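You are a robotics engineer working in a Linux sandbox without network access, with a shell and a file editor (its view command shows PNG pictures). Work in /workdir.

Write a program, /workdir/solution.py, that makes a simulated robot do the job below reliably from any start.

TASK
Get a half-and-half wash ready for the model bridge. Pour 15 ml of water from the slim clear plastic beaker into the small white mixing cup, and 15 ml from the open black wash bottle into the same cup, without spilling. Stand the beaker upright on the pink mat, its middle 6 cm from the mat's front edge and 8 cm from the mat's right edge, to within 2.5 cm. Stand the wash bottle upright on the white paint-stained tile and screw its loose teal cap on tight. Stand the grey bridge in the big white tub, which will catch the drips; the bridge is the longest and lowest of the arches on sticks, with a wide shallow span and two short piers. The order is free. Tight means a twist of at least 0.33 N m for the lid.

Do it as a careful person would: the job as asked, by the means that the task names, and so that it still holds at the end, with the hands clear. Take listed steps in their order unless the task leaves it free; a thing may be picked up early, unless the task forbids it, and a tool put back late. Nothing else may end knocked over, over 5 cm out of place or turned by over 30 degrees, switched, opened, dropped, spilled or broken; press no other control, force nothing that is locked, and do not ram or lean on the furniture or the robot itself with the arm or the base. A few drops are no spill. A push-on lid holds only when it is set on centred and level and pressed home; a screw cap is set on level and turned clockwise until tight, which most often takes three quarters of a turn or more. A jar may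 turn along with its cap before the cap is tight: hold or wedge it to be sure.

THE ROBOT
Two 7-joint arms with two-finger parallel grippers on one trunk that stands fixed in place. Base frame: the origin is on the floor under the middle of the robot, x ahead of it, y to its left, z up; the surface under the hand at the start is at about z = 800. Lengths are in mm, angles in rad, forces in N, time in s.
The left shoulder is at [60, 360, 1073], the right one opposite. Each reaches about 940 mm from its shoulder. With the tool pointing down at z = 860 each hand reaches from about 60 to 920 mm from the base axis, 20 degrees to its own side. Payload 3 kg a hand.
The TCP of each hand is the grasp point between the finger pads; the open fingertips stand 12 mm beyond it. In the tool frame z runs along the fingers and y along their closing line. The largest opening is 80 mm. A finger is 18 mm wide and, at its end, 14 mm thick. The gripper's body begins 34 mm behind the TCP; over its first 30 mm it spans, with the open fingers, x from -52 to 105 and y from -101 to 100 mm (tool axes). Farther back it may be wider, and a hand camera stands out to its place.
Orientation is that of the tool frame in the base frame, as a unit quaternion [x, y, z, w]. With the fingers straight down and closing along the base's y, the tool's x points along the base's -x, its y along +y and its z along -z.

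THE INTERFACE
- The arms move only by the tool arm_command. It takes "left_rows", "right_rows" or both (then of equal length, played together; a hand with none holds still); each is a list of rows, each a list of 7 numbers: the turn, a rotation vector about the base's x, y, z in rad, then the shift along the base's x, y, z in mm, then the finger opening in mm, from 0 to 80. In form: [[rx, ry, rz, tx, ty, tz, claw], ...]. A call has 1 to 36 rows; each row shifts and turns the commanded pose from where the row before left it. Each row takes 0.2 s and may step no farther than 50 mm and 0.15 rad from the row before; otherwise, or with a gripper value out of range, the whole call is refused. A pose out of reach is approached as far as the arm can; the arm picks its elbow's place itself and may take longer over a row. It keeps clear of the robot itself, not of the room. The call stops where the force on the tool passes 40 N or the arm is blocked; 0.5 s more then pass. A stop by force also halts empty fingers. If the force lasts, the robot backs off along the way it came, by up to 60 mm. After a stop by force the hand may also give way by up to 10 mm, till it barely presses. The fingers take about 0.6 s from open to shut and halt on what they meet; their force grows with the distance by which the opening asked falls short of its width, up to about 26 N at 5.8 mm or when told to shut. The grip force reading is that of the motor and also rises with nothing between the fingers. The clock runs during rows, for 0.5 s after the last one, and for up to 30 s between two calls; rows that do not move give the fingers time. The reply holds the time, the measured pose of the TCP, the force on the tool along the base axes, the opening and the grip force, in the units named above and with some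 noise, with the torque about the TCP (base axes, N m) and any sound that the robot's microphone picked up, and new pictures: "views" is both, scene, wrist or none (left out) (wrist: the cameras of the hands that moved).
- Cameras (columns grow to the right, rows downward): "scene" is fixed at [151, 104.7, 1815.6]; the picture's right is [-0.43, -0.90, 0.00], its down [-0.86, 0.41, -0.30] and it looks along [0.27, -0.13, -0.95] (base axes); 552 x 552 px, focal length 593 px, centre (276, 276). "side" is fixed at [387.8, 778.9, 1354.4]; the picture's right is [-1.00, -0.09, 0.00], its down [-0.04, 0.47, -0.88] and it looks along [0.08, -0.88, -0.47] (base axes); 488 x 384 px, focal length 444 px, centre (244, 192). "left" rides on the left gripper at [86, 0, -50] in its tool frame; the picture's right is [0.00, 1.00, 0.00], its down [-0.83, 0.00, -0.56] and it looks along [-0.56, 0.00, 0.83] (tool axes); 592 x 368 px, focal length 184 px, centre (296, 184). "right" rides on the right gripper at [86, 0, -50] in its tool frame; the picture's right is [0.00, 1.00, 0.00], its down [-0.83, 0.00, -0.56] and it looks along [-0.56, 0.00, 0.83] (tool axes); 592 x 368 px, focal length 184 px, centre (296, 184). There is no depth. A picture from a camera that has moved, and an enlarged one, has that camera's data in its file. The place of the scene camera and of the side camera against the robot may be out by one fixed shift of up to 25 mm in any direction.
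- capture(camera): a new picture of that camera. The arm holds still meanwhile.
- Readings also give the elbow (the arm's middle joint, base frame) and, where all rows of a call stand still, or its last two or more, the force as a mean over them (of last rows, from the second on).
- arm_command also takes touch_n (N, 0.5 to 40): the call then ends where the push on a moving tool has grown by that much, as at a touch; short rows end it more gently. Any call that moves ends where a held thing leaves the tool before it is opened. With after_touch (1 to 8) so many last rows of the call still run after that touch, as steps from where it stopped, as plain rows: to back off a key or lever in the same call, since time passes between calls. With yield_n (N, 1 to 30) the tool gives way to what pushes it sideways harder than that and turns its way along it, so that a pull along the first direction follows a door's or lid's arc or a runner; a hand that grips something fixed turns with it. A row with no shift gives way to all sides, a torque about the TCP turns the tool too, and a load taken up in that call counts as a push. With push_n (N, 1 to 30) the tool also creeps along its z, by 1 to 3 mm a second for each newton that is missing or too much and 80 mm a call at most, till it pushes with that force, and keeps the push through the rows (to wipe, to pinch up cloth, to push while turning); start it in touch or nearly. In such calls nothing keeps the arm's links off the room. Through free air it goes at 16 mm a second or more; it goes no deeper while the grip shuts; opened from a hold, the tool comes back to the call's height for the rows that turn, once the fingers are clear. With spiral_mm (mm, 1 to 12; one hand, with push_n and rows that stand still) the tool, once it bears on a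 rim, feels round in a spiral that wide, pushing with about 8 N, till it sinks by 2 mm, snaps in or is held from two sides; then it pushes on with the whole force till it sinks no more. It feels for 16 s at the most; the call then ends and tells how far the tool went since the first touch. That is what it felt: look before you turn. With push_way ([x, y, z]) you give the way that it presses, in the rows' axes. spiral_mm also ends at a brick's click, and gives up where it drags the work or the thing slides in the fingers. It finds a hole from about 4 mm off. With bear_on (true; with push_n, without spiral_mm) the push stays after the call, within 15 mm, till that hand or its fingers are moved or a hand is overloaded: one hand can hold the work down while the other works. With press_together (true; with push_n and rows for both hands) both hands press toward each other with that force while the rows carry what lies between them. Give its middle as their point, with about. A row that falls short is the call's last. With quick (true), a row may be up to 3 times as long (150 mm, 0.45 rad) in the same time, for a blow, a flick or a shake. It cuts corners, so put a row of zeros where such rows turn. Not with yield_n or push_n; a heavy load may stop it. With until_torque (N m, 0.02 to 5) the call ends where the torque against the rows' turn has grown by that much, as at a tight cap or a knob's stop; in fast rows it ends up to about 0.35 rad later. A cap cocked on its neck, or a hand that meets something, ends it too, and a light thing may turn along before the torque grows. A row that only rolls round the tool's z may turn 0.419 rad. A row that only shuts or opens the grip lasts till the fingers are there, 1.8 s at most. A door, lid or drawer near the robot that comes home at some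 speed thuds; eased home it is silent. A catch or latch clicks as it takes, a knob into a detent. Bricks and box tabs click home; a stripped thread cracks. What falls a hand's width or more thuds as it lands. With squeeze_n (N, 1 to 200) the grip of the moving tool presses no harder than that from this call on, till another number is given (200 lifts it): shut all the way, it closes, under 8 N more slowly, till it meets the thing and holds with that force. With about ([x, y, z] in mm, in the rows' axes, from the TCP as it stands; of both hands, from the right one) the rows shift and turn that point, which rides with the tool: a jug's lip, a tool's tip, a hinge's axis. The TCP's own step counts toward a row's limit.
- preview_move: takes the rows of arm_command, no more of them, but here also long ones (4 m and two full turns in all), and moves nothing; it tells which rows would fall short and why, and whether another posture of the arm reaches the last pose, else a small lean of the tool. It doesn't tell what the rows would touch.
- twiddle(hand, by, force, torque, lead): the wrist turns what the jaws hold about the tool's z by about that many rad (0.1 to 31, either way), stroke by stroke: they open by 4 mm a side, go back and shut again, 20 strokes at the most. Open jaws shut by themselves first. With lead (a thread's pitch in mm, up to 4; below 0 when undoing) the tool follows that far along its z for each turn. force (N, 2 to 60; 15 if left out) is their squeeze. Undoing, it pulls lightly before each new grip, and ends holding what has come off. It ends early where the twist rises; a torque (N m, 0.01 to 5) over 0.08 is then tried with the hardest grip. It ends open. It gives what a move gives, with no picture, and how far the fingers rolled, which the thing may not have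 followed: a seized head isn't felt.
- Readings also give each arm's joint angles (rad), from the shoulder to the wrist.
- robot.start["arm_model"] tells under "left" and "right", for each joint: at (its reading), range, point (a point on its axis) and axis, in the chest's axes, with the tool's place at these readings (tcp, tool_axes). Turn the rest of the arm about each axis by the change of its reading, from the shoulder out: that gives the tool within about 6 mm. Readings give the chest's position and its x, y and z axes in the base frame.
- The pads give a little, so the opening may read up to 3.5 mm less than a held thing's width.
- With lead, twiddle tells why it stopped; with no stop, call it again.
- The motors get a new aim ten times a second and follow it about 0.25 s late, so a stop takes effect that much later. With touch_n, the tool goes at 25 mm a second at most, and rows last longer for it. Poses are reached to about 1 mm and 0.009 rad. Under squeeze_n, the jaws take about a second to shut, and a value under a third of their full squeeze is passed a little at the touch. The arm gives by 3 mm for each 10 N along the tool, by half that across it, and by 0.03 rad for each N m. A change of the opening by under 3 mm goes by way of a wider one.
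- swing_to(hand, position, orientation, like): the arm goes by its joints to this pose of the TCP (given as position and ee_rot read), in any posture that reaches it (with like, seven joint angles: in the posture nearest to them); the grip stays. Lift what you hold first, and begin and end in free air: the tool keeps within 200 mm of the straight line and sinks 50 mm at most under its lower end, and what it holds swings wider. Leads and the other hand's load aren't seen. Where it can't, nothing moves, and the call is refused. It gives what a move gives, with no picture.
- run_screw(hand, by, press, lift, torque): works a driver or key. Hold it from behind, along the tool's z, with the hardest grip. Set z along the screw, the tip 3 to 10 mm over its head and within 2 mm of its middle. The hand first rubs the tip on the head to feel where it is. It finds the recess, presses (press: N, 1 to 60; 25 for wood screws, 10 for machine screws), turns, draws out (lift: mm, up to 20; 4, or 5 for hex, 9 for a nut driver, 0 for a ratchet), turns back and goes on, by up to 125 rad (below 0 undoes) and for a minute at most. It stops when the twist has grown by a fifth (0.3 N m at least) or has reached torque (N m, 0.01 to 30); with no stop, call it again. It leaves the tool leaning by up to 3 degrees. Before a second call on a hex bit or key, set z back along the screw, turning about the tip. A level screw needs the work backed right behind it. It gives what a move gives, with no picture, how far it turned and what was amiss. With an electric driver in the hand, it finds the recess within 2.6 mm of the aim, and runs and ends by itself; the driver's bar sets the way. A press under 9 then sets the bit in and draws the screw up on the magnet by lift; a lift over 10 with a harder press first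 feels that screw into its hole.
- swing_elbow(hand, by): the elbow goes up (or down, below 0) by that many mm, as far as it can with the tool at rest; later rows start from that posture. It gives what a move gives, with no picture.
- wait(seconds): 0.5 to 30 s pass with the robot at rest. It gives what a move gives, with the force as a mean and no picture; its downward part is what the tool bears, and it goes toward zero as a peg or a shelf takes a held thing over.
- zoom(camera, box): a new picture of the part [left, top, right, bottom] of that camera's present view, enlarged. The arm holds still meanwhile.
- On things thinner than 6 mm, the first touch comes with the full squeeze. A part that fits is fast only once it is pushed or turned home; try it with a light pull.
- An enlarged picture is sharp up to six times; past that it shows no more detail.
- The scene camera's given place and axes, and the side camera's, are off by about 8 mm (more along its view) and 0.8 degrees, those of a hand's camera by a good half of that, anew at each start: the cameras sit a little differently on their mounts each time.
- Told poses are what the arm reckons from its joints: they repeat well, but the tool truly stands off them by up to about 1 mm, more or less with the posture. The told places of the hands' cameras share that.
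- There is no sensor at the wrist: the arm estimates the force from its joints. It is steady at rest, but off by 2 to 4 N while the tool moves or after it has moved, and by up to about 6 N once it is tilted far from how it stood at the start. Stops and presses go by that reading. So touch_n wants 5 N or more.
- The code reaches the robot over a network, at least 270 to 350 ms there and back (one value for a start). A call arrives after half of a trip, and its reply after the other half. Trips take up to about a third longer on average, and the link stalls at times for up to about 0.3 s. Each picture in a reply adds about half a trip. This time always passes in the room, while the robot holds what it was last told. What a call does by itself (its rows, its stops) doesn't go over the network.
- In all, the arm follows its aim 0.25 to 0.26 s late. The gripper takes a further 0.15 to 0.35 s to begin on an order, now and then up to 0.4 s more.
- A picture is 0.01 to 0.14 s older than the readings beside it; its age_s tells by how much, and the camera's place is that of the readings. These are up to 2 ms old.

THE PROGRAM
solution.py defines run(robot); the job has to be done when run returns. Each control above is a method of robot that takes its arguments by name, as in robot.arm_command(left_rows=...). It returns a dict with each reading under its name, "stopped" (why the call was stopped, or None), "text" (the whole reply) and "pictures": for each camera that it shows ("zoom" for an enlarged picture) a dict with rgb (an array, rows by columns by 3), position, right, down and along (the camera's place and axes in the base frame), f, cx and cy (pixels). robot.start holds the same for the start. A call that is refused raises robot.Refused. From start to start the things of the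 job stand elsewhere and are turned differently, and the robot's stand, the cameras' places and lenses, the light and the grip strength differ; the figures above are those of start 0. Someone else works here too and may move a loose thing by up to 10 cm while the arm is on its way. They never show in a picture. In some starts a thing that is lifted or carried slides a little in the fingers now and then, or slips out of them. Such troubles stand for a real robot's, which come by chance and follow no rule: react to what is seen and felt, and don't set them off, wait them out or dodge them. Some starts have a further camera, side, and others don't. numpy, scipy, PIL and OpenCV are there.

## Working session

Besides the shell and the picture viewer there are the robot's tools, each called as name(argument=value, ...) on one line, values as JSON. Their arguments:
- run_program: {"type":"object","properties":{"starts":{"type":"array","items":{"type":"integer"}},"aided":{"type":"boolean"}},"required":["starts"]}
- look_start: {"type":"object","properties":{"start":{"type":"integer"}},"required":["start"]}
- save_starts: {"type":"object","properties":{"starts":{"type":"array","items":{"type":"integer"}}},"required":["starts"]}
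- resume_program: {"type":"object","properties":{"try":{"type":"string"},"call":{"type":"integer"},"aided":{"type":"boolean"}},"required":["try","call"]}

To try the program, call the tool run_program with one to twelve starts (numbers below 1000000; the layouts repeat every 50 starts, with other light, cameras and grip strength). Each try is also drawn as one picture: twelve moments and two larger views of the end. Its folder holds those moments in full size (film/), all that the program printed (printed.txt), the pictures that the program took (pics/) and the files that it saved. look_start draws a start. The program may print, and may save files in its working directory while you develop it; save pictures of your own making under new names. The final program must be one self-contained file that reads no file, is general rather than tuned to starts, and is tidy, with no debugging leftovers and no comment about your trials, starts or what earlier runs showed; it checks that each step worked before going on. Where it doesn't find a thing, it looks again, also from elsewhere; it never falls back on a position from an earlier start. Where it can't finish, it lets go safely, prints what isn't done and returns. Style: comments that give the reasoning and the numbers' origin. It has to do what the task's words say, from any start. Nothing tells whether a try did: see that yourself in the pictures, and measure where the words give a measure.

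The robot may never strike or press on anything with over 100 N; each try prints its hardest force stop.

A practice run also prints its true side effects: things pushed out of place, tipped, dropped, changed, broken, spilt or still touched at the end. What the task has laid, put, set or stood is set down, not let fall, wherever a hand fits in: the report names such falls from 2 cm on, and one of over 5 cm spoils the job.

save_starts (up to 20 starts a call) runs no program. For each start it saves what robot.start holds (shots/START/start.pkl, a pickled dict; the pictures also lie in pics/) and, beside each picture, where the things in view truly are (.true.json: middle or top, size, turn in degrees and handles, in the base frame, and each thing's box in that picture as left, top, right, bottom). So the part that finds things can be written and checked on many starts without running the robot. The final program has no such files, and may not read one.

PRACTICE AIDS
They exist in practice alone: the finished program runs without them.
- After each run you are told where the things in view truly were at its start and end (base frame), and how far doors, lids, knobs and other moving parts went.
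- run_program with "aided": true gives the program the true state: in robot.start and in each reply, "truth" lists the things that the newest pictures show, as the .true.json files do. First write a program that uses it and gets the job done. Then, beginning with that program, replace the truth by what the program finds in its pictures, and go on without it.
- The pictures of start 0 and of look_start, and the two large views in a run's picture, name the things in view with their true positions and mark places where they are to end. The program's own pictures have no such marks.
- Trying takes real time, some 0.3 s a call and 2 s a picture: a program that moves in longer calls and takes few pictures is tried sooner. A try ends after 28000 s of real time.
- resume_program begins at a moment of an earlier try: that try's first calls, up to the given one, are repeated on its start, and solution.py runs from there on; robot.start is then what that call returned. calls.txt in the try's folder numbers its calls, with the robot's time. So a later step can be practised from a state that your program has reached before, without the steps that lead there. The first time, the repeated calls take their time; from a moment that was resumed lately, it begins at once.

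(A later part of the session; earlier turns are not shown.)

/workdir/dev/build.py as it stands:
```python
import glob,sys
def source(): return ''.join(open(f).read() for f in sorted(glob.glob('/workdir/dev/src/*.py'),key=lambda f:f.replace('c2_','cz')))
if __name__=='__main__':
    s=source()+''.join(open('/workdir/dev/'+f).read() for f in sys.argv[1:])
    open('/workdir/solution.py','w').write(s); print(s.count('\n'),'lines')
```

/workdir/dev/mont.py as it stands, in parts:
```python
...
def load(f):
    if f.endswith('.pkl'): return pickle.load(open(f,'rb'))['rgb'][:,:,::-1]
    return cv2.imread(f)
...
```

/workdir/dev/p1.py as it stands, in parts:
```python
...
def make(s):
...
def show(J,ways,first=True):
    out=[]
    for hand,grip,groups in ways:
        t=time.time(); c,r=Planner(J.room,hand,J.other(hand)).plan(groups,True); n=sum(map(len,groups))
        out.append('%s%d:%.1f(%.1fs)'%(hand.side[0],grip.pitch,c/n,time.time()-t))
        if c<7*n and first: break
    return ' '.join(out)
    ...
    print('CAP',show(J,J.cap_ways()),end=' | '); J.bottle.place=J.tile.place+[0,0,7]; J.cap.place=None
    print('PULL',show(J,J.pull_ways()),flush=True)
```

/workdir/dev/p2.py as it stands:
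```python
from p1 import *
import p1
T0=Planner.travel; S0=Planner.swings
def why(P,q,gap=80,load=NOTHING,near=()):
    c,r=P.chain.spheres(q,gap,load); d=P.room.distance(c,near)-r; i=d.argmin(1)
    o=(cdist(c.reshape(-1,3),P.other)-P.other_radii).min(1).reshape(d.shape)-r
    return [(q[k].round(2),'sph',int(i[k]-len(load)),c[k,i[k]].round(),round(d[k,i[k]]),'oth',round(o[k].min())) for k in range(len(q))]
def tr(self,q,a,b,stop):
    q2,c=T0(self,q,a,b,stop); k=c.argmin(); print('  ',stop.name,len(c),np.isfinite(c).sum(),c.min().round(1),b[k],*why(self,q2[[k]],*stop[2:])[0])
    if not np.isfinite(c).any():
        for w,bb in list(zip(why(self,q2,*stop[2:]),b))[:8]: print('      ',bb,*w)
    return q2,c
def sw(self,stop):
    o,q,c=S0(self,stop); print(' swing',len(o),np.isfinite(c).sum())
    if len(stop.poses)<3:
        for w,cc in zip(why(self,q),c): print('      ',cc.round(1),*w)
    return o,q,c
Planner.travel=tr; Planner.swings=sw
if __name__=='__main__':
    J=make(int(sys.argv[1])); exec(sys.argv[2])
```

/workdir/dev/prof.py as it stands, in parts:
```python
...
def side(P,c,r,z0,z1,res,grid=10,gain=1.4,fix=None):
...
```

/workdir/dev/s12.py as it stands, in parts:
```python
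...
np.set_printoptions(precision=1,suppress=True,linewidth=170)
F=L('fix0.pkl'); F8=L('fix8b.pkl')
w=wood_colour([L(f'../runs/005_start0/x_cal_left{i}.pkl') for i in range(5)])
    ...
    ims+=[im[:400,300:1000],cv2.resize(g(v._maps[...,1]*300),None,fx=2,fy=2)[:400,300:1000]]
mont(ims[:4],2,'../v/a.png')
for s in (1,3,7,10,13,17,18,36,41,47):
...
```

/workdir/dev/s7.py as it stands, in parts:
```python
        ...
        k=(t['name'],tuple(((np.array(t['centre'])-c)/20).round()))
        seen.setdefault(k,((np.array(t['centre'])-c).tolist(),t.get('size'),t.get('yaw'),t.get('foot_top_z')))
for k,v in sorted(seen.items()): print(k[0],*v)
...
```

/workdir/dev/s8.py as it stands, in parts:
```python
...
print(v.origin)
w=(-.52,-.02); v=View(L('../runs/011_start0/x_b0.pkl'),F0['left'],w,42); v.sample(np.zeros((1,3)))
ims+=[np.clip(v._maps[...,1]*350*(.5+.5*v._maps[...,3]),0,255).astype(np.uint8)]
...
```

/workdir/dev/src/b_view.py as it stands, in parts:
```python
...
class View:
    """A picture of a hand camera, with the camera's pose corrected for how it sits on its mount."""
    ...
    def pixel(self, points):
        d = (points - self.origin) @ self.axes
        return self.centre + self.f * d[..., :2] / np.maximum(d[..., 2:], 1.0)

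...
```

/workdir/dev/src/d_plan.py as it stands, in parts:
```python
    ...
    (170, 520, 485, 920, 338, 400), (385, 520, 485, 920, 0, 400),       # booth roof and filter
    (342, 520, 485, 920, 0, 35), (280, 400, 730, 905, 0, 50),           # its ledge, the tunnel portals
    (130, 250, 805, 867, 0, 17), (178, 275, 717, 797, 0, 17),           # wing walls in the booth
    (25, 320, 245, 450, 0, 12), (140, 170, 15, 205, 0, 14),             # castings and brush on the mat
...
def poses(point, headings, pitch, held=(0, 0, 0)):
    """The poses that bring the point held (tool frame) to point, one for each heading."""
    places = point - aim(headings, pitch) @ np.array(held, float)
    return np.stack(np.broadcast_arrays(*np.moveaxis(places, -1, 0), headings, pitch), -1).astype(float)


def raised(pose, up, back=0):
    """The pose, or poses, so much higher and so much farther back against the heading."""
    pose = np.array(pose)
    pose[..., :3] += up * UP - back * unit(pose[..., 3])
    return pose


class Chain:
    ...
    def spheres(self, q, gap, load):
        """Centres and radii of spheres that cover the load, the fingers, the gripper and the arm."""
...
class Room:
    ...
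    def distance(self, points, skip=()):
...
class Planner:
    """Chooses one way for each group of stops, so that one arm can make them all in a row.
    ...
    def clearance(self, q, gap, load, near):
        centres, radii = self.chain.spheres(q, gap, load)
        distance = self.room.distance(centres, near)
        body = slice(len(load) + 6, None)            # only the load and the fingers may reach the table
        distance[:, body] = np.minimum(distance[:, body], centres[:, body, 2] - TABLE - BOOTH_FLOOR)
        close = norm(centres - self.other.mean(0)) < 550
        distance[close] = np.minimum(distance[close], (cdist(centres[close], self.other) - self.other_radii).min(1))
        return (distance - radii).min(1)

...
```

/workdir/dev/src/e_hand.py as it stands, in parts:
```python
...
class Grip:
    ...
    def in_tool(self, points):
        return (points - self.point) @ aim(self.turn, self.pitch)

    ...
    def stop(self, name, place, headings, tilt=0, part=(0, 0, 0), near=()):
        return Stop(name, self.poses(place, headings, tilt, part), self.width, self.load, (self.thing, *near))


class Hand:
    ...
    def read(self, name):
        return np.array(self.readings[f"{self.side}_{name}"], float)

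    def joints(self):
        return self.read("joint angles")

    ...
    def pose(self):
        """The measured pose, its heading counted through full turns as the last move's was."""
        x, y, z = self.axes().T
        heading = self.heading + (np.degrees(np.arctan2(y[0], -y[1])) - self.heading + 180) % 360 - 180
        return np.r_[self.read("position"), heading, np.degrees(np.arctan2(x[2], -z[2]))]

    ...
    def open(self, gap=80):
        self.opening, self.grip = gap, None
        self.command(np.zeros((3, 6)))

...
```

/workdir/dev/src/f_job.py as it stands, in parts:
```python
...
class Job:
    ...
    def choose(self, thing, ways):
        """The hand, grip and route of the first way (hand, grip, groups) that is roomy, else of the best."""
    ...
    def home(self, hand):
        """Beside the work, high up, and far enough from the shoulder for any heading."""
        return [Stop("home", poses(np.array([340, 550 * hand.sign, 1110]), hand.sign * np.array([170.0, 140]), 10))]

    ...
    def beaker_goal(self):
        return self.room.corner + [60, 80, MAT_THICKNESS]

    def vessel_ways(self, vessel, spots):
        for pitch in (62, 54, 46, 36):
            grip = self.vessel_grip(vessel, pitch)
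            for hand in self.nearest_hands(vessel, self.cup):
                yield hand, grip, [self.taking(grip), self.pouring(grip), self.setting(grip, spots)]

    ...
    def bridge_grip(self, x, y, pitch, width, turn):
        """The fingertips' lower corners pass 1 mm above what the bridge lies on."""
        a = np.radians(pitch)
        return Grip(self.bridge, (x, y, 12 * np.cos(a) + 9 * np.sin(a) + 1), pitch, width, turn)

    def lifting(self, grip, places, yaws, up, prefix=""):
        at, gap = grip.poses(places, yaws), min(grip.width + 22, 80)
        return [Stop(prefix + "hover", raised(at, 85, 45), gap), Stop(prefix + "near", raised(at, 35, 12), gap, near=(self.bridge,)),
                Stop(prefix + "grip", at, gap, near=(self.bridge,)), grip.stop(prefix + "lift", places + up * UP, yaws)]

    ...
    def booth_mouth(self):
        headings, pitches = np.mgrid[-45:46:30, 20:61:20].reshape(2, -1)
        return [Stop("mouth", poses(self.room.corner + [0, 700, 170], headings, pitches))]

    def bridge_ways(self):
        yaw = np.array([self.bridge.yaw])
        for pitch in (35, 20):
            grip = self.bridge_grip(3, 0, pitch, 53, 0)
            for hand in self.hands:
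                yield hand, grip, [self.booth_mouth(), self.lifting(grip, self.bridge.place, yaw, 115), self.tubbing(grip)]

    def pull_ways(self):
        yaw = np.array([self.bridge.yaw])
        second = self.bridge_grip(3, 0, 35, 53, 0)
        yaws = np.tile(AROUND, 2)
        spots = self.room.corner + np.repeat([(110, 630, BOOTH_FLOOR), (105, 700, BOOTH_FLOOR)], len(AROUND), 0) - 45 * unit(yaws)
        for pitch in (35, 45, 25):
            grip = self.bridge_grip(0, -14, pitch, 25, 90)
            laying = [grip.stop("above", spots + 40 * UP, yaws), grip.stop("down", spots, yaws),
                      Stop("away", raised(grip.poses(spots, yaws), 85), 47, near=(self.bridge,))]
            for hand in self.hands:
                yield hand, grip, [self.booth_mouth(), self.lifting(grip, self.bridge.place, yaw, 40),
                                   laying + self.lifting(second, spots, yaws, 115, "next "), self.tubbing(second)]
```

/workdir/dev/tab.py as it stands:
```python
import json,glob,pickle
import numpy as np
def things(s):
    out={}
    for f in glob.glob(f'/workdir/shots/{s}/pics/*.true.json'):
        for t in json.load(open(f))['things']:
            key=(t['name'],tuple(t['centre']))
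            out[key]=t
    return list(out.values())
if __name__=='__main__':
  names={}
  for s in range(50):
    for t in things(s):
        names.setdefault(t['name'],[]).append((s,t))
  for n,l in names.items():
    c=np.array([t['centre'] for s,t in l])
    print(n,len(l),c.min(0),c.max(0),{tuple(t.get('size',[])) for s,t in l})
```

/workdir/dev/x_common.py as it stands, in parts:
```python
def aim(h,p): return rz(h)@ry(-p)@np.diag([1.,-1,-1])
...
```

```bash
cd /workdir/dev && cat > s13.py <<'EOF'
import pickle
from build import source
exec(source())
from tab import things
for t in things(0):
    if t['centre'][1]>100 and t['centre'][0]>520: print(t['name'],np.array(t['centre'])-[500,-400,800],t['size'],t['yaw'],t.get('tilt'),t.get('foot_top_z'))
L=lambda f:pickle.load(open(f,'rb')); F=L('fix0.pkl')
v=View(L('../runs/011_start0/x_b0.pkl'),F['left']); c=np.array([500,-400,800.])
im=cv2.resize(np.clip(v.rgb[:,:,::-1]*1.6,0,255).astype(np.uint8),None,fx=2.4,fy=2.4)
for x in range(100,401,50):
    for y in range(500,901,50):
        u=np.int32(v.pixel(c+[x,y,7])*2.4+1); cv2.circle(im,tuple(u),2,(0,255,0),-1); cv2.putText(im,f'{x},{y}',tuple(u),0,.35,(0,255,255))
cv2.imwrite('../v/a.png',im[:760,:1150])
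EOF
python3 s13.py
```

```text
low model bridge arch [271. 609.  10.] [153.0, 116.0, 18.0] -104.0 5 [794.0, 825.0]Traceback (most recent call last):
  File "/workdir/dev/s13.py", line 6, in <module>
    if t['centre'][1]>100 and t['centre'][0]>520: print(t['name'],np.array(t['centre'])-[500,-400,800],t['size'],t['yaw'],t.get('tilt'),t.get('foot_top_z'))
                                                                                                       ~^^^^^^^^
KeyError: 'size'
```

View /workdir/v/a.png

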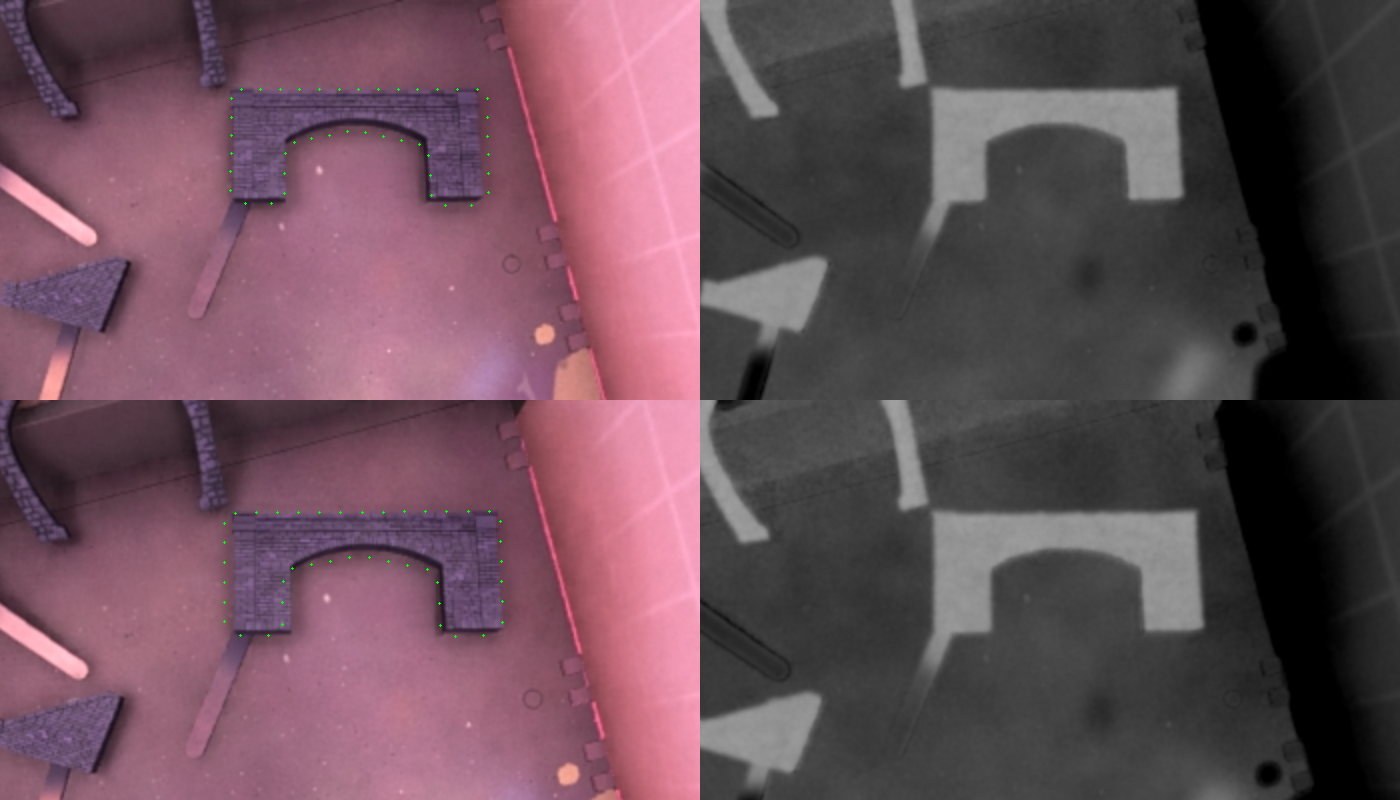

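```bash
cd /workdir/dev && sed -i "s/t\['size'\],t\['yaw'\]/t.get('size'),t.get('yaw')/; s/for t in things(0):/for t in pickle.load(open('..\/runs\/011_start0\/x_b0.pkl','rb'))['truth'].values():/" s13.py && python3 s13.py
```

```text
low model bridge arch [271. 609.  10.] [153.0, 116.0, 18.0] -104.0 5 [794.0, 825.0]
booth light switch [220. 538. 381.] None None None None
booth fan switch [206. 592. 381.] None None None None
left-hand brick wing wall [232. 774.  11.] [58.0, 121.0, 9.0] -121.0 0 [807.0, 816.0]
stone tunnel portal [378. 705.  33.] [123.0, 68.0, 10.0] -92.0 44 [804.0, 862.0]
brick tunnel portal [316. 812.  17.] [112.0, 131.0, 13.0] -63.0 17 [786.0, 848.0]
airbrush nozzle cap [126. 881.  11.] [8.0, 8.0, 9.0] -76.0 90 [807.0, 815.0]
```

View /workdir/v/a.png

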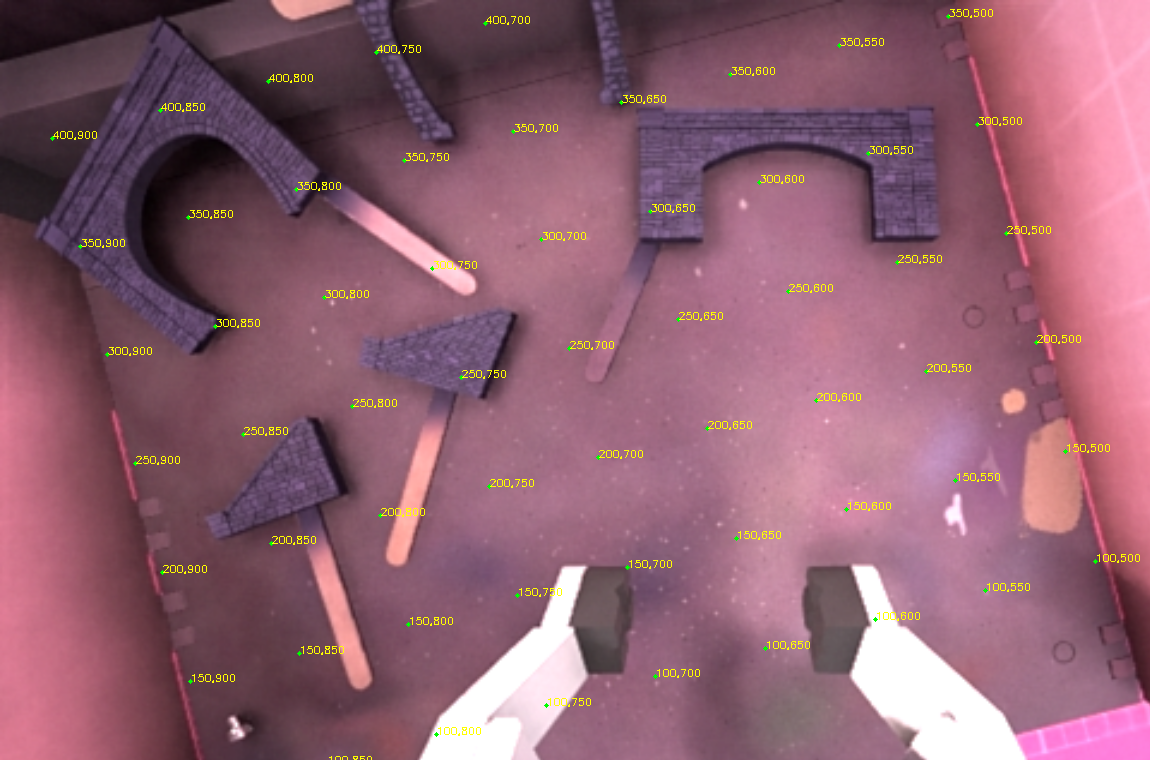

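```bash
cd /workdir/dev && python3 - <<'EOF'
s=open('src/d_plan.py').read()
s=s.replace('''    (342, 520, 485, 920, 0, 35), (280, 400, 730, 905, 0, 50),           # its ledge, the tunnel portals
''','''    (352, 520, 485, 920, 0, 35), (365, 400, 640, 770, 0, 62),           # its ledge, the stone portal
    (288, 400, 785, 905, 0, 50), (280, 345, 730, 800, 0, 20),           # the brick portal and its stick
''')
open('src/d_plan.py','w').write(s)
EOF
python3 p2.py 0 "print(show(J,itertools.islice(J.pull_ways(),1)))"
```

```text
 swing 154 122
   mouth 122 122 0.2 [500. 300. 970. -45.  20.] [-0.89 -0.42  1.02  2.65  1.01  0.68  1.71] sph 3 [467. 266. 967.] 78 oth 398
   hover 55 26 7.2 [751.75 251.97 907.99 -14.    35.  ] [-0.09  0.55  0.2   2.02 -0.38 -0.02 -2.95] sph 27 [ 618.  285. 1105.] 14 oth 592
   near 26 25 3.6 [783.77 243.99 857.99 -14.    35.  ] [-0.59  0.95  0.77  1.71 -1.48  0.32 -2.26] sph 27 [ 650.  277. 1055.] 38 oth 726
   grip 25 25 1.2 [795.42 241.09 822.99 -14.    35.  ] [-0.13  0.86  0.21  1.7  -0.87  0.   -2.55] sph 6 [784. 327. 868.] 24 oth 646
   lift 25 25 5.7 [795.42 241.09 862.99 -14.    35.  ] [-0.41  0.86  0.56  1.69 -1.22  0.2  -2.38] sph -9 [823. 234. 852.] 17 oth 687
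   above 1456 426 2.1 [608.12 277.09 862.99 -15.    35.  ] [-0.59  0.48  0.58  2.18 -2.25  0.04 -1.3 ] sph 20 [546. 294. 895.] 43 oth 644
   down 426 274 1.2 [608.12 277.09 822.99 -15.    35.  ] [-0.64  0.61  0.63  2.15 -2.37  0.13 -1.25] sph 23 [523. 238. 925.] 25 oth 677
   away 274 266 1.0 [631.92 271.72 907.99 -45.    35.  ] [-1.16  0.78  1.12  2.31 -1.06  0.18 -3.2 ] sph 18 [552. 237. 953.] 71 oth 720
   next hover 266 13 2.6 [543.48 361.52 907.99 -45.    35.  ] [ 1.36 -1.35 -1.73  2.54 -1.53  0.69 -3.21] sph 7 [564. 455. 982.] 28 oth 784
   next near 13 9 6.1 [610.   284.   857.99 -90.    35.  ] [ 0.69  0.53 -0.74  2.11  1.2   1.07  0.73] sph 30 [ 611.  305. 1096.] 21 oth 495
   next grip 9 6 1.2 [610.   272.   822.99 -90.    35.  ] [ 0.71  0.63 -0.72  2.09  1.3   1.07  0.68] sph 6 [691. 304. 868.] 29 oth 490
   next lift 6 6 6.5 [610.   272.   937.99 -90.    35.  ] [ 0.83  0.36 -0.87  2.13  1.05  1.1   0.89] sph 27 [ 610.  410. 1135.] 12 oth 484
   level 175 66 1.8 [ 452.16  288.4   965.99 -105.     35.  ] [ 0.89 -0.29 -0.93  2.6   0.45  0.94  1.01] sph -10 [439. 295. 955.] 58 oth 587
   hang 66 40 3.4 [ 440.    265.89 1016.91  270.    -40.  ] [ 2.12  1.41 -1.77  2.46  0.65  1.34  1.29] sph -4 [426. 252. 921.] 24 oth 249
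   stand 40 33 1.2 [431.49 274.77 911.91 285.   -40.  ] [ 2.01  1.36 -1.52  2.45  0.76  1.32  1.58] sph -4 [422. 257. 816.] 74 oth 260
   leave 33 33 0.8 [440.55 240.97 961.91 285.   -40.  ] [ 2.02  1.34 -1.63  2.35  0.66  1.45  1.6 ] sph 21 [470. 131. 953.] 53 oth 245
l35:16.2(0.4s)
```

```bash
cd /workdir/dev && python3 - <<'EOF'
s=open('src/f_job.py').read()
i=s.index("    def pull_ways(self):")
s=s[:i]+'''    def pull_ways(self):
        yaw = np.array([self.bridge.yaw])
        x, y, yaws = np.mgrid[85:106:20, 660:701:40, -105:-74:15].reshape(3, -1)
        spots = self.room.corner + np.c_[x, y, np.full(len(x), BOOTH_FLOOR)]
        for pitch in (35, 25, 45, 55):
            grip = self.bridge_grip(0, -14, pitch, 25, 90)
            laying = [grip.stop("above", spots + 30 * UP, yaws), grip.stop("down", spots, yaws),
                      Stop("away", raised(grip.poses(spots, yaws), 85), 47, near=(self.bridge,))]
            for hand in self.hands:
                yield hand, grip, [self.booth_mouth(), self.lifting(grip, self.bridge.place, yaw, 30), laying]
'''
s=s.replace('raised(at, 85, 45), gap','raised(at, 60, 60), gap')
open('src/f_job.py','w').write(s)
s=open('p1.py').read()
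s=s.replace("print('PULL',show(J,J.pull_ways()),flush=True)","print('PULL',show(J,J.pull_ways()),end=' | '); J.bridge.place=J.room.corner+[105,660,7]; J.bridge.yaw=-105.\n    print('TUB',show(J,J.bridge_ways()),flush=True)")
s=s.replace("'%s%d:%.1f(%.1fs)'%(hand.side[0],grip.pitch,c/n,time.time()-t)","'%s%d:%.1f'%(hand.side[0],grip.pitch,c/n)")
open('p1.py','w').write(s)
EOF
(timeout 570 python3 p1.py "range(0,25)" > /tmp/a.txt & timeout 570 python3 p1.py "range(25,50)" > /tmp/b.txt; wait; cat /tmp/a.txt /tmp/b.txt)
```

```text
0 [ 500. -400.] BOT r62:1.3 | BK r62:1.2 | CAP l0:4.2 | PULL l35:2.3 | TUB l35:inf r35:inf l20:inf r20:inf
1 [ 500. -500.] BOT r62:1.3 | BK r62:1.5 | CAP l0:2.2 | PULL l35:2.1 | TUB l35:inf r35:inf l20:inf r20:inf
2 [ 550. -500.] BOT r62:4.4 | BK r62:2.2 | CAP l0:2.0 | PULL l35:2.1 | TUB l35:inf r35:inf l20:inf r20:inf
3 [ 550. -500.] BOT r62:1.6 | BK r62:2.6 | CAP l0:inf r0:inf | PULL l35:2.1 | TUB l35:inf r35:inf l20:inf r20:inf
4 [ 600. -400.] BOT r62:1.4 | BK r62:1.3 | CAP l0:1.9 | PULL l35:2.1 | TUB l35:inf r35:inf l20:inf r20:inf
5 [ 550. -450.] BOT r62:inf l62:1.9 | BK r62:1.3 | CAP l0:2.1 | PULL l35:2.1 | TUB l35:inf r35:inf l20:inf r20:inf
6 [ 600. -450.] BOT r62:1.7 | BK r62:1.5 | CAP l0:2.5 | PULL l35:2.1 | TUB l35:inf r35:inf l20:inf r20:inf
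7 [ 550. -450.] BOT r62:1.2 | BK r62:1.4 | CAP l0:2.1 | PULL l35:2.1 | TUB l35:inf r35:inf l20:inf r20:inf
8 [ 550. -450.] BOT r62:1.4 | BK r62:1.4 | CAP l0:2.2 | PULL l35:2.1 | TUB l35:inf r35:inf l20:inf r20:inf
9 [ 550. -450.] BOT r62:1.9 | BK r62:1.6 | CAP l0:2.1 | PULL l35:2.1 | TUB l35:inf r35:inf l20:inf r20:inf
10 [ 600. -300.] BOT r62:1.4 | BK r62:1.4 | CAP l0:2.5 | PULL l35:2.1 | TUB l35:inf r35:inf l20:inf r20:inf
11 [ 500. -500.] BOT r62:inf l62:3.0 | BK r62:inf l62:3.2 | CAP l0:2.2 | PULL l35:2.1 | TUB l35:inf r35:inf l20:inf r20:inf
12 [ 550. -550.] BOT r62:1.6 | BK r62:1.2 | CAP l0:2.0 | PULL l35:2.1 | TUB l35:inf r35:inf l20:inf r20:inf
13 [ 500. -500.] BOT r62:1.3 | BK r62:1.4 | CAP l0:2.2 | PULL l35:2.7 | TUB l35:inf r35:inf l20:inf r20:inf
14 [ 600. -300.] BOT r62:1.7 | BK r62:1.2 | CAP l0:1.9 | PULL l35:2.1 | TUB l35:inf r35:inf l20:inf r20:inf
15 [ 600. -450.] BOT r62:1.6 | BK r62:1.3 | CAP l0:1.9 | PULL l35:2.1 | TUB l35:inf r35:inf l20:inf r20:inf
16 [ 550. -450.] BOT r62:1.4 | BK r62:1.3 | CAP l0:2.0 | PULL l35:2.1 | TUB l35:inf r35:inf l20:inf r20:inf
17 [ 450. -450.] BOT r62:2.5 | BK r62:1.9 | CAP l0:17.0 r0:2.9 | PULL l35:2.2 | TUB l35:inf r35:inf l20:inf r20:inf
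18 [ 550. -450.] BOT r62:2.5 | BK r62:1.8 | CAP l0:2.1 | PULL l35:2.1 | TUB l35:inf r35:inf l20:inf r20:inf
19 [ 500. -500.] BOT r62:inf l62:1.7 | BK r62:inf l62:inf r54:inf l54:inf r46:inf l46:inf r36:inf l36:inf | CAP l0:2.2 | PULL l35:2.1 | TUB l35:inf r35:inf l20:inf r20:inf
20 [ 600. -400.] BOT r62:1.3 | BK r62:1.2 | CAP l0:1.9 | PULL l35:2.1 | TUB l35:inf r35:inf l20:inf r20:inf
21 [ 550. -500.] BOT r62:1.8 | BK r62:1.2 | CAP l0:1.9 | PULL l35:2.1 | TUB l35:inf r35:inf l20:inf r20:inf
22 [ 550. -450.] BOT r62:1.2 | BK r62:1.3 | CAP l0:2.7 | PULL l35:2.1 | TUB l35:inf r35:inf l20:inf r20:inf
23 [ 500. -450.] BOT l62:1.5 | BK r62:1.3 | CAP l0:3.0 | PULL l35:2.1 | TUB l35:inf r35:inf l20:inf r20:inf
24 [ 550. -450.] BOT r62:1.2 | BK r62:1.3 | CAP l0:2.6 | PULL l35:2.1 | TUB l35:inf r35:inf l20:inf r20:inf
25 [ 600. -400.] BOT r62:1.5 | BK r62:1.3 | CAP l0:2.3 | PULL l35:2.1 | TUB l35:inf r35:inf l20:inf r20:inf
26 [ 550. -400.] BOT r62:1.3 | BK r62:6.5 | CAP l0:2.5 | PULL l35:2.1 | TUB l35:inf r35:inf l20:inf r20:inf
27 [ 550. -450.] BOT r62:2.3 | BK r62:1.6 | CAP l0:2.1 | PULL l35:2.1 | TUB l35:inf r35:inf l20:inf r20:inf
28 [ 550. -450.] BOT r62:4.1 | BK r62:2.0 | CAP l0:2.0 | PULL l35:2.1 | TUB l35:inf r35:inf l20:inf r20:inf
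29 [ 550. -400.] BOT r62:2.1 | BK r62:1.3 | CAP l0:2.4 | PULL l35:2.1 | TUB l35:inf r35:inf l20:inf r20:inf
30 [ 600. -500.] BOT r62:1.4 | BK r62:1.2 | CAP l0:1.9 | PULL l35:2.1 | TUB l35:inf r35:inf l20:inf r20:inf
31 [ 600. -500.] BOT r62:1.7 | BK r62:1.3 | CAP l0:1.8 | PULL l35:2.1 | TUB l35:inf r35:inf l20:inf r20:inf
32 [ 550. -450.] BOT r62:1.5 | BK r62:1.6 | CAP l0:inf r0:inf | PULL l35:2.1 | TUB l35:inf r35:inf l20:inf r20:inf
33 [ 550. -450.] BOT r62:1.4 | BK r62:1.5 | CAP l0:2.0 | PULL l35:2.1 | TUB l35:inf r35:inf l20:inf r20:inf
34 [ 550. -400.] BOT r62:2.2 | BK r62:1.6 | CAP l0:2.3 | PULL l35:2.1 | TUB l35:inf r35:inf l20:inf r20:inf
35 [ 550. -450.] BOT r62:2.1 | BK r62:1.6 | CAP l0:2.1 | PULL l35:3.0 | TUB l35:inf r35:inf l20:inf r20:inf
36 [ 550. -400.] BOT r62:2.3 | BK r62:1.3 | CAP l0:11.9 r0:inf | PULL l35:2.1 | TUB l35:inf r35:inf l20:inf r20:inf
37 [ 500. -450.] BOT r62:1.7 | BK r62:1.2 | CAP l0:3.3 | PULL l35:2.1 | TUB l35:inf r35:inf l20:inf r20:inf
38 [ 550. -450.] BOT r62:10.9 l62:1.4 | BK r62:1.9 | CAP l0:2.1 | PULL l35:2.1 | TUB l35:inf r35:inf l20:inf r20:inf
39 [ 600. -400.] BOT r62:1.4 | BK r62:1.3 | CAP l0:1.9 | PULL l35:2.1 | TUB l35:inf r35:inf l20:inf r20:inf
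40 [ 600. -500.] BOT r62:1.5 | BK r62:1.4 | CAP l0:1.9 | PULL l35:2.1 | TUB l35:inf r35:inf l20:inf r20:inf
41 [ 600. -400.] BOT r62:1.3 | BK r62:2.0 | CAP l0:7.6 r0:inf | PULL l35:2.1 | TUB l35:inf r35:inf l20:inf r20:inf
42 [ 550. -450.] BOT r62:1.5 | BK r62:1.3 | CAP l0:2.1 | PULL l35:2.1 | TUB l35:inf r35:inf l20:inf r20:inf
43 [ 550. -450.] BOT r62:16.0 l62:1.4 | BK r62:2.2 | CAP l0:2.2 | PULL l35:2.1 | TUB l35:inf r35:inf l20:inf r20:inf
44 [ 600. -500.] BOT r62:2.4 | BK r62:1.7 | CAP l0:1.9 | PULL l35:2.1 | TUB l35:inf r35:inf l20:inf r20:inf
45 [ 600. -400.] BOT r62:1.3 | BK r62:1.4 | CAP l0:1.9 | PULL l35:2.1 | TUB l35:inf r35:inf l20:inf r20:inf
46 [ 500. -400.] BOT r62:2.4 | BK r62:2.0 | CAP l0:6.3 | PULL l35:2.1 | TUB l35:inf r35:inf l20:inf r20:inf
47 [ 600. -450.] BOT r62:1.5 | BK r62:1.4 | CAP l0:1.9 | PULL l35:2.3 | TUB l35:inf r35:inf l20:inf r20:inf
48 [ 500. -400.] BOT r62:1.3 | BK r62:1.5 | CAP l0:9.9 r0:inf | PULL l35:2.1 | TUB l35:inf r35:inf l20:inf r20:inf
49 [ 500. -450.] BOT r62:6.5 | BK r62:1.8 | CAP l0:2.9 | PULL l35:2.1 | TUB l35:inf r35:inf l20:inf r20:inf
```

```bash
cd /workdir/dev && python3 p2.py 0 "J.bridge.place=J.room.corner+[105,660,7]; J.bridge.yaw=-105.; print(show(J,itertools.islice(J.bridge_ways(),1)))" | cut -c1-170;  python3 p2.py 19 "J.bottle.place=J.free_spots(J.bottle)[0]; print([(t.name,t.place[:2]) for t in J.loose]); print(show(J,itertools.islice(J.vessel_ways(J.beaker,J.beaker_goal()[None]),2)))" | cut -c1-220
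```

```text
 swing 154 122
   mouth 122 122 0.2 [500. 300. 970. -45.  20.] [-0.89 -0.42  1.02  2.65  1.01  0.68  1.71] sph 3 [467. 266. 967.] 78 oth 398
   hover 75 8 8.7 [ 619.75  315.06  882.99 -105.     35.  ] [-0.81  0.58  0.79  2.04  0.23  0.9   1.08] sph 27 [ 655.  448. 1080.] 10 oth 685
   near 8 8 2.1 [ 607.33  268.69  857.99 -105.     35.  ] [-0.81  0.64  0.86  2.11  0.16  0.77  1.17] sph 27 [ 643.  402. 1055.] 40 oth 695
   grip 8 8 1.2 [ 604.22  257.1   822.99 -105.     35.  ] [-0.75  0.72  0.81  2.11  0.13  0.69  1.17] sph 18 [534. 309. 868.] 39 oth 706
   lift 8 0 inf [ 604.22  257.1   937.99 -105.     35.  ] [-0.33  0.35  0.38  2.09  0.58  0.96  0.95] sph 27 [ 640.  390. 1112.] -8 oth 587
       [ 604.22  257.1   937.99 -105.     35.  ] [-0.33  0.35  0.38  2.09  0.58  0.96  0.95] sph 27 [ 640.  390. 1112.] -8 oth 587
       [ 604.22  257.1   937.99 -105.     35.  ] [-0.67  0.42  0.74  2.11  0.41  0.9   1.07] sph 27 [ 640.  390. 1112.] -8 oth 628
       [ 604.22  257.1   937.99 -105.     35.  ] [0.   0.33 0.03 2.08 0.7  1.02 0.88] sph 27 [ 640.  390. 1112.] -8 oth 558
       [ 604.22  257.1   937.99 -105.     35.  ] [-0.87  0.53  0.96  2.12  0.23  0.86  1.19] sph 27 [ 640.  390. 1112.] -8 oth 667
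       [ 604.22  257.1   937.99 -105.     35.  ] [-0.17  0.33  0.22  2.09  0.64  0.99  0.91] sph 27 [ 640.  390. 1112.] -8 oth 573
       [ 604.22  257.1   937.99 -105.     35.  ] [-0.81  0.48  0.88  2.12  0.3   0.87  1.14] sph 27 [ 640.  390. 1112.] -8 oth 652
       [ 604.22  257.1   937.99 -105.     35.  ] [ 0.03  0.33 -0.    2.08  0.71  1.03  0.87] sph 27 [ 640.  390. 1112.] -8 oth 556
       [ 604.22  257.1   937.99 -105.     35.  ] [-0.81  0.49  0.89  2.12  0.29  0.87  1.15] sph 27 [ 640.  390. 1112.] -8 oth 653
l35:inf
[('tub', array([429., 341.])), ('tile', array([ 325., -133.])), ('cap', array([320., 120.])), ('bottle', array([445., 165.])), ('cup', array([ 276., -268.])), ('beaker', array([ 346., -550.]))]
 swing 205 195
   hover 195 195 0.2 [ 294.01 -601.99  944.88   45.     62.  ] [-1.27 -0.07  0.01  2.66  0.93  1.38  0.49] sph 3 [ 329. -634.  943.] 82 oth 611
   near 195 195 0.8 [ 311.68 -584.32  889.88   45.     62.  ] [-1.23  0.07  0.05  2.68  1.03  1.26  0.38] sph 6 [ 220. -561.  916.] 128 oth 651
   grip 195 193 1.7 [ 343.5  -552.5   854.88   45.     62.  ] [-0.42  0.2  -0.61  2.68  1.25  1.27  0.27] sph 7 [ 230. -551.  897.] 126 oth 658
   lift 193 190 1.2 [ 344.23 -553.06  959.88   60.     62.  ] [-1.53 -0.08  0.48  2.61  0.9   1.46  0.5 ] sph 6 [ 250. -555.  986.] 142 oth 595
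   upright 1412 675 2.5 [ 317.39 -309.39  959.88  135.     62.  ] [-0.1  -0.08 -0.1   2.6   0.5   1.62  0.33] sph -4 [ 315. -307.  920.] 53 oth 536
   over 675 583 1.0 [ 327.44 -268.    960.04  180.     32.  ] [ 0.1  -0.3   0.15  2.67  0.17  1.33  0.14] sph -4 [ 344. -268.  924.] 62 oth 494
   ready 583 576 1.1 [ 327.44 -268.    875.04  180.     32.  ] [-0.68 -0.13  0.95  2.72  0.27  1.07  0.05] sph -4 [ 344. -268.  839.] 42 oth 468
   dip 576 0 inf [ 293.01 -297.46  876.31  120.      1.  ] [-0.08 -0.39  0.14  3.04  0.62  0.79  0.58] sph 28 [ 268. -352. 1097.] 81 oth 486
       [ 293.01 -297.46  876.31  120.      1.  ] [-0.08 -0.39  0.14  3.04  0.62  0.79  0.58] sph 28 [ 268. -352. 1097.] 81 oth 486
       [ 300.06 -292.06  876.31  135.      1.  ] [-0.   -0.4   0.2   3.04  0.48  0.72  0.55] sph 28 [ 266. -326. 1097.] 79 oth 485
       [ 305.46 -285.01  876.31  150.      1.  ] [ 0.07 -0.43  0.25  3.04  0.37  0.62  0.49] sph 28 [ 260. -301. 1103.] 73 oth 486
       [ 308.86 -276.8   876.31  165.      1.  ] [ 0.11 -0.39  0.23  3.04  0.29  0.63  0.33] sph -4 [ 348. -283.  853.] 63 oth 490
       [ 310.02 -268.    876.31  180.      1.  ] [ 0.16 -0.37  0.22  3.03  0.23  0.63  0.16] sph -4 [ 344. -268.  849.] 48 oth 492
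       [ 308.86 -259.2   876.31  195.      1.  ] [ 0.2  -0.36  0.23  3.02  0.17  0.63 -0.  ] sph -4 [ 342. -250.  849.] 33 oth 494
       [ 305.46 -250.99  876.31  210.      1.  ] [ 0.24 -0.36  0.23  3.02  0.12  0.63 -0.18] sph -4 [ 335. -234.  849.] 22 oth 489
       [ 300.06 -243.94  876.31  225.      1.  ] [ 0.28 -0.37  0.24  3.03  0.07  0.62 -0.35] sph -4 [ 324. -220.  849.] 15 oth 484
 swing 65 0
r62:inf l62:inf
```

```bash
cd /workdir/dev && python3 - <<'EOF'
s=open('src/f_job.py').read()
s=s.replace("np.array([340, 550 * hand.sign, 1110]), hand.sign * np.array([170.0, 140])","np.array([250, 680 * hand.sign, 1100]), hand.sign * np.array([200.0, 160])")
s=s.replace("(62, 54, 46, 36)","(62, 71, 52, 42)")
s=s.replace("np.mgrid[85:106:20, 660:701:40, -105:-74:15]","np.mgrid[85:106:20, 670:711:40, -75:-59:15]")
s=s.replace("self.lifting(grip, self.bridge.place, yaw, 115)","self.lifting(grip, self.bridge.place, yaw, 90)")
open('src/f_job.py','w').write(s)
s=open('src/d_plan.py').read()
s=s.replace("centres[:, body, 2] - TABLE - BOOTH_FLOOR)","centres[:, body, 2] - TABLE)")
open('src/d_plan.py','w').write(s)
EOF
cat > p3.py <<'EOF'
from p1 import *
for s in eval(sys.argv[1]):
    J=make(s); J.beaker.place=J.beaker_goal(); J.bottle.place=J.tile.place+[0,0,7]; J.cap.place=None
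    h,g,r=J.choose(J.bridge,J.pull_ways()); d=r['down']; J.bridge.yaw=d[3]-90; J.bridge.place=d[:3]+aim(*d[3:])@g.in_tool(np.zeros(3))
    print(s,J.bridge.place-J.room.corner,J.bridge.yaw,'TUB',show(J,J.bridge_ways()),flush=True)
EOF
python3 p1.py "[19]"; (python3 p3.py "range(0,25)" > /tmp/a.txt & python3 p3.py "range(25,50)" > /tmp/b.txt; wait; paste /tmp/a.txt /tmp/b.txt)
```

```text
19 [ 500. -500.] BOT r62:inf l62:1.5 | BK r62:inf l62:inf r71:6.9 | CAP l0:2.2 | PULL l35:2.2 | TUB l35:inf r35:inf l20:inf r20:inf
0 [105. 710.   7.] -75.0 TUB l35:inf r35:inf l20:1.8	25 [105. 670.   7.] -75.0 TUB l35:2.4
1 [105. 670.   7.] -75.0 TUB l35:4.3	26 [105. 670.   7.] -75.0 TUB l35:2.2
2 [105. 670.   7.] -75.0 TUB l35:1.9	27 [105. 670.   7.] -75.0 TUB l35:1.8
3 [105. 670.   7.] -75.0 TUB l35:1.8	28 [105. 670.   7.] -75.0 TUB l35:1.9
4 [105. 670.   7.] -75.0 TUB l35:2.0	29 [105. 670.   7.] -75.0 TUB l35:2.3
5 [105. 670.   7.] -75.0 TUB l35:4.9	30 [105. 670.   7.] -75.0 TUB l35:2.2
6 [105. 670.   7.] -75.0 TUB l35:2.5	31 [105. 670.   7.] -75.0 TUB l35:1.8
7 [105. 670.   7.] -75.0 TUB l35:2.5	32 [105. 670.   7.] -75.0 TUB l35:3.2
8 [105. 670.   7.] -75.0 TUB l35:1.9	33 [105. 670.   7.] -75.0 TUB l35:1.7
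9 [105. 670.   7.] -75.0 TUB l35:1.8	34 [105. 670.   7.] -75.0 TUB l35:2.6
10 [105. 670.   7.] -75.0 TUB l35:1.7	35 [105. 710.   7.] -60.0 TUB l35:3.5
11 [105. 670.   7.] -75.0 TUB l35:inf r35:inf l20:inf r20:inf	36 [105. 670.   7.] -75.0 TUB l35:2.0
12 [105. 670.   7.] -75.0 TUB l35:5.1	37 [105. 670.   7.] -75.0 TUB l35:13.2 r35:inf l20:4.4
13 [105. 710.   7.] -75.0 TUB l35:inf r35:inf l20:inf r20:inf	38 [105. 670.   7.] -75.0 TUB l35:1.8
14 [105. 670.   7.] -60.0 TUB l35:1.7	39 [105. 670.   7.] -75.0 TUB l35:1.8
15 [105. 670.   7.] -75.0 TUB l35:2.2	40 [105. 670.   7.] -75.0 TUB l35:2.0
16 [105. 670.   7.] -75.0 TUB l35:2.3	41 [105. 670.   7.] -75.0 TUB l35:1.8
17 [105. 670.   7.] -75.0 TUB l35:7.1 r35:inf l20:4.0	42 [105. 670.   7.] -75.0 TUB l35:4.7
18 [105. 670.   7.] -75.0 TUB l35:1.8	43 [105. 670.   7.] -75.0 TUB l35:2.1
19 [105. 670.   7.] -75.0 TUB l35:2.5	44 [105. 670.   7.] -75.0 TUB l35:3.0
20 [105. 670.   7.] -75.0 TUB l35:1.9	45 [105. 670.   7.] -75.0 TUB l35:1.9
21 [ 85. 710.   7.] -75.0 TUB l35:4.2	46 [105. 670.   7.] -75.0 TUB l35:inf r35:inf l20:inf r20:inf
22 [105. 670.   7.] -75.0 TUB l35:2.7	47 [105. 710.   7.] -75.0 TUB l35:inf r35:inf l20:2.8
23 [105. 670.   7.] -75.0 TUB l35:1.9	48 [105. 670.   7.] -75.0 TUB l35:4.2
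24 [105. 670.   7.] -75.0 TUB l35:2.3	49 [105. 670.   7.] -75.0 TUB l35:10.0 r35:inf l20:2.3
```

```bash
cd /workdir/dev && wc -l src/*.py wrap.py && cat > f2.py <<'EOF'
import fake,sys,numpy as np
from fake import *
P0=fake.Planner.plan; T0=fake.Planner.travel; S0=fake.Planner.swings
import builtins; pr=builtins.print
def why(P,q,gap=80,load=NOTHING,near=()):
    c,r=P.chain.spheres(q,gap,load); d=P.room.distance(c,near)-r; i=d.argmin(1)
    o=(cdist(c.reshape(-1,3),P.other)-P.other_radii).min(1).reshape(d.shape)-r
    return [(q[k].round(2),'sph',int(i[k]-len(load)),c[k,i[k]].round(),round(d[k,i[k]]),'oth',round(o[k].min())) for k in range(len(q))]
log=[]
def tr(self,q,a,b,stop):
    q2,c=T0(self,q,a,b,stop); k=c.argmin(); log.append(('  ',stop.name,len(c),np.isfinite(c).sum(),c.min().round(1),b[k].round(),*why(self,q2[[k]],*stop[2:])[0]))
    if not np.isfinite(c).any():
        for w,bb in list(zip(why(self,q2,*stop[2:]),b))[::max(1,len(b)//4)]: log.append(('      ',bb.round(),*w))
    return q2,c
def sw(self,stop):
    o,q,c=S0(self,stop); log.append((' swing',len(o),np.isfinite(c).sum())); return o,q,c
seen=set()
def pl(self,groups,swing=False):
    log.clear(); c,r=P0(self,groups,swing); key=(self.hand.side,*[g[0].name for g in groups])
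    if c>float(sys.argv[4]) and key not in seen and sys.argv[3] in str(key):
        seen.add(key); pr(key,round(c,1),self.hand.pose().round(),*why(self,self.hand.joints()[None])[0],self.room.corner)
        for l in log: pr(*l)
    return c,r
fake.Planner.travel=tr; fake.Planner.swings=sw; fake.Planner.plan=pl
for n in eval(sys.argv[1]): seen.clear(); fake.sim(n,int(sys.argv[2]))
EOF
python3 f2.py "[0,13]" 0 home 1e5; python3 f2.py "[3]" 0 peer 1e5
```

```text
   77 src/a_head.py
  134 src/b_view.py
  101 src/c2_things.py
  113 src/c_things.py
  230 src/d_plan.py
  146 src/e_hand.py
  257 src/f_bench.py
  354 src/g_job.py
   61 wrap.py
 1473 total
('left', 'home') inf [ 347.  -29. 1006.  -15.    0.] [-0.2  -0.24  1.11  2.37  0.28  0.9  -2.68] sph 3 [ 335.  -75. 1003.] 100 oth 432 [ 500. -400.  800.]
 swing 75 0
0 | 0 | t 296 cpu 9 | (0.07, 'take') | the left hand has no clear way to its stop 'home' | FAILED close_bottle
('right', 'home') inf [385.  34. 960. 270.  62.] [ 0.51  0.77  0.75  1.53 -0.75  2.14 -0.18] sph 20 [385. 106. 959.] 63 oth 312 [ 500. -500.  800.]
 swing 82 0
13 | 0 | t 311 cpu 10 | (0.11, 'stand_bridge') | the right hand has no clear way to its stop 'home' | FAILED pour_wash
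('left', 'peer') inf [ 250.  680. 1100.  180.   10.] [ 0.91  1.06 -2.16  2.44  0.64  1.5  -1.65] sph 37 [ 305.  203. 1231.] 148 oth 708 [ 550. -500.  800.]
 swing 76 0
3 | 0 | t 279 cpu 11 | (0.21, 'fetch') | room:cap | the bridge is not in sight | FAILED stand_bridge
```

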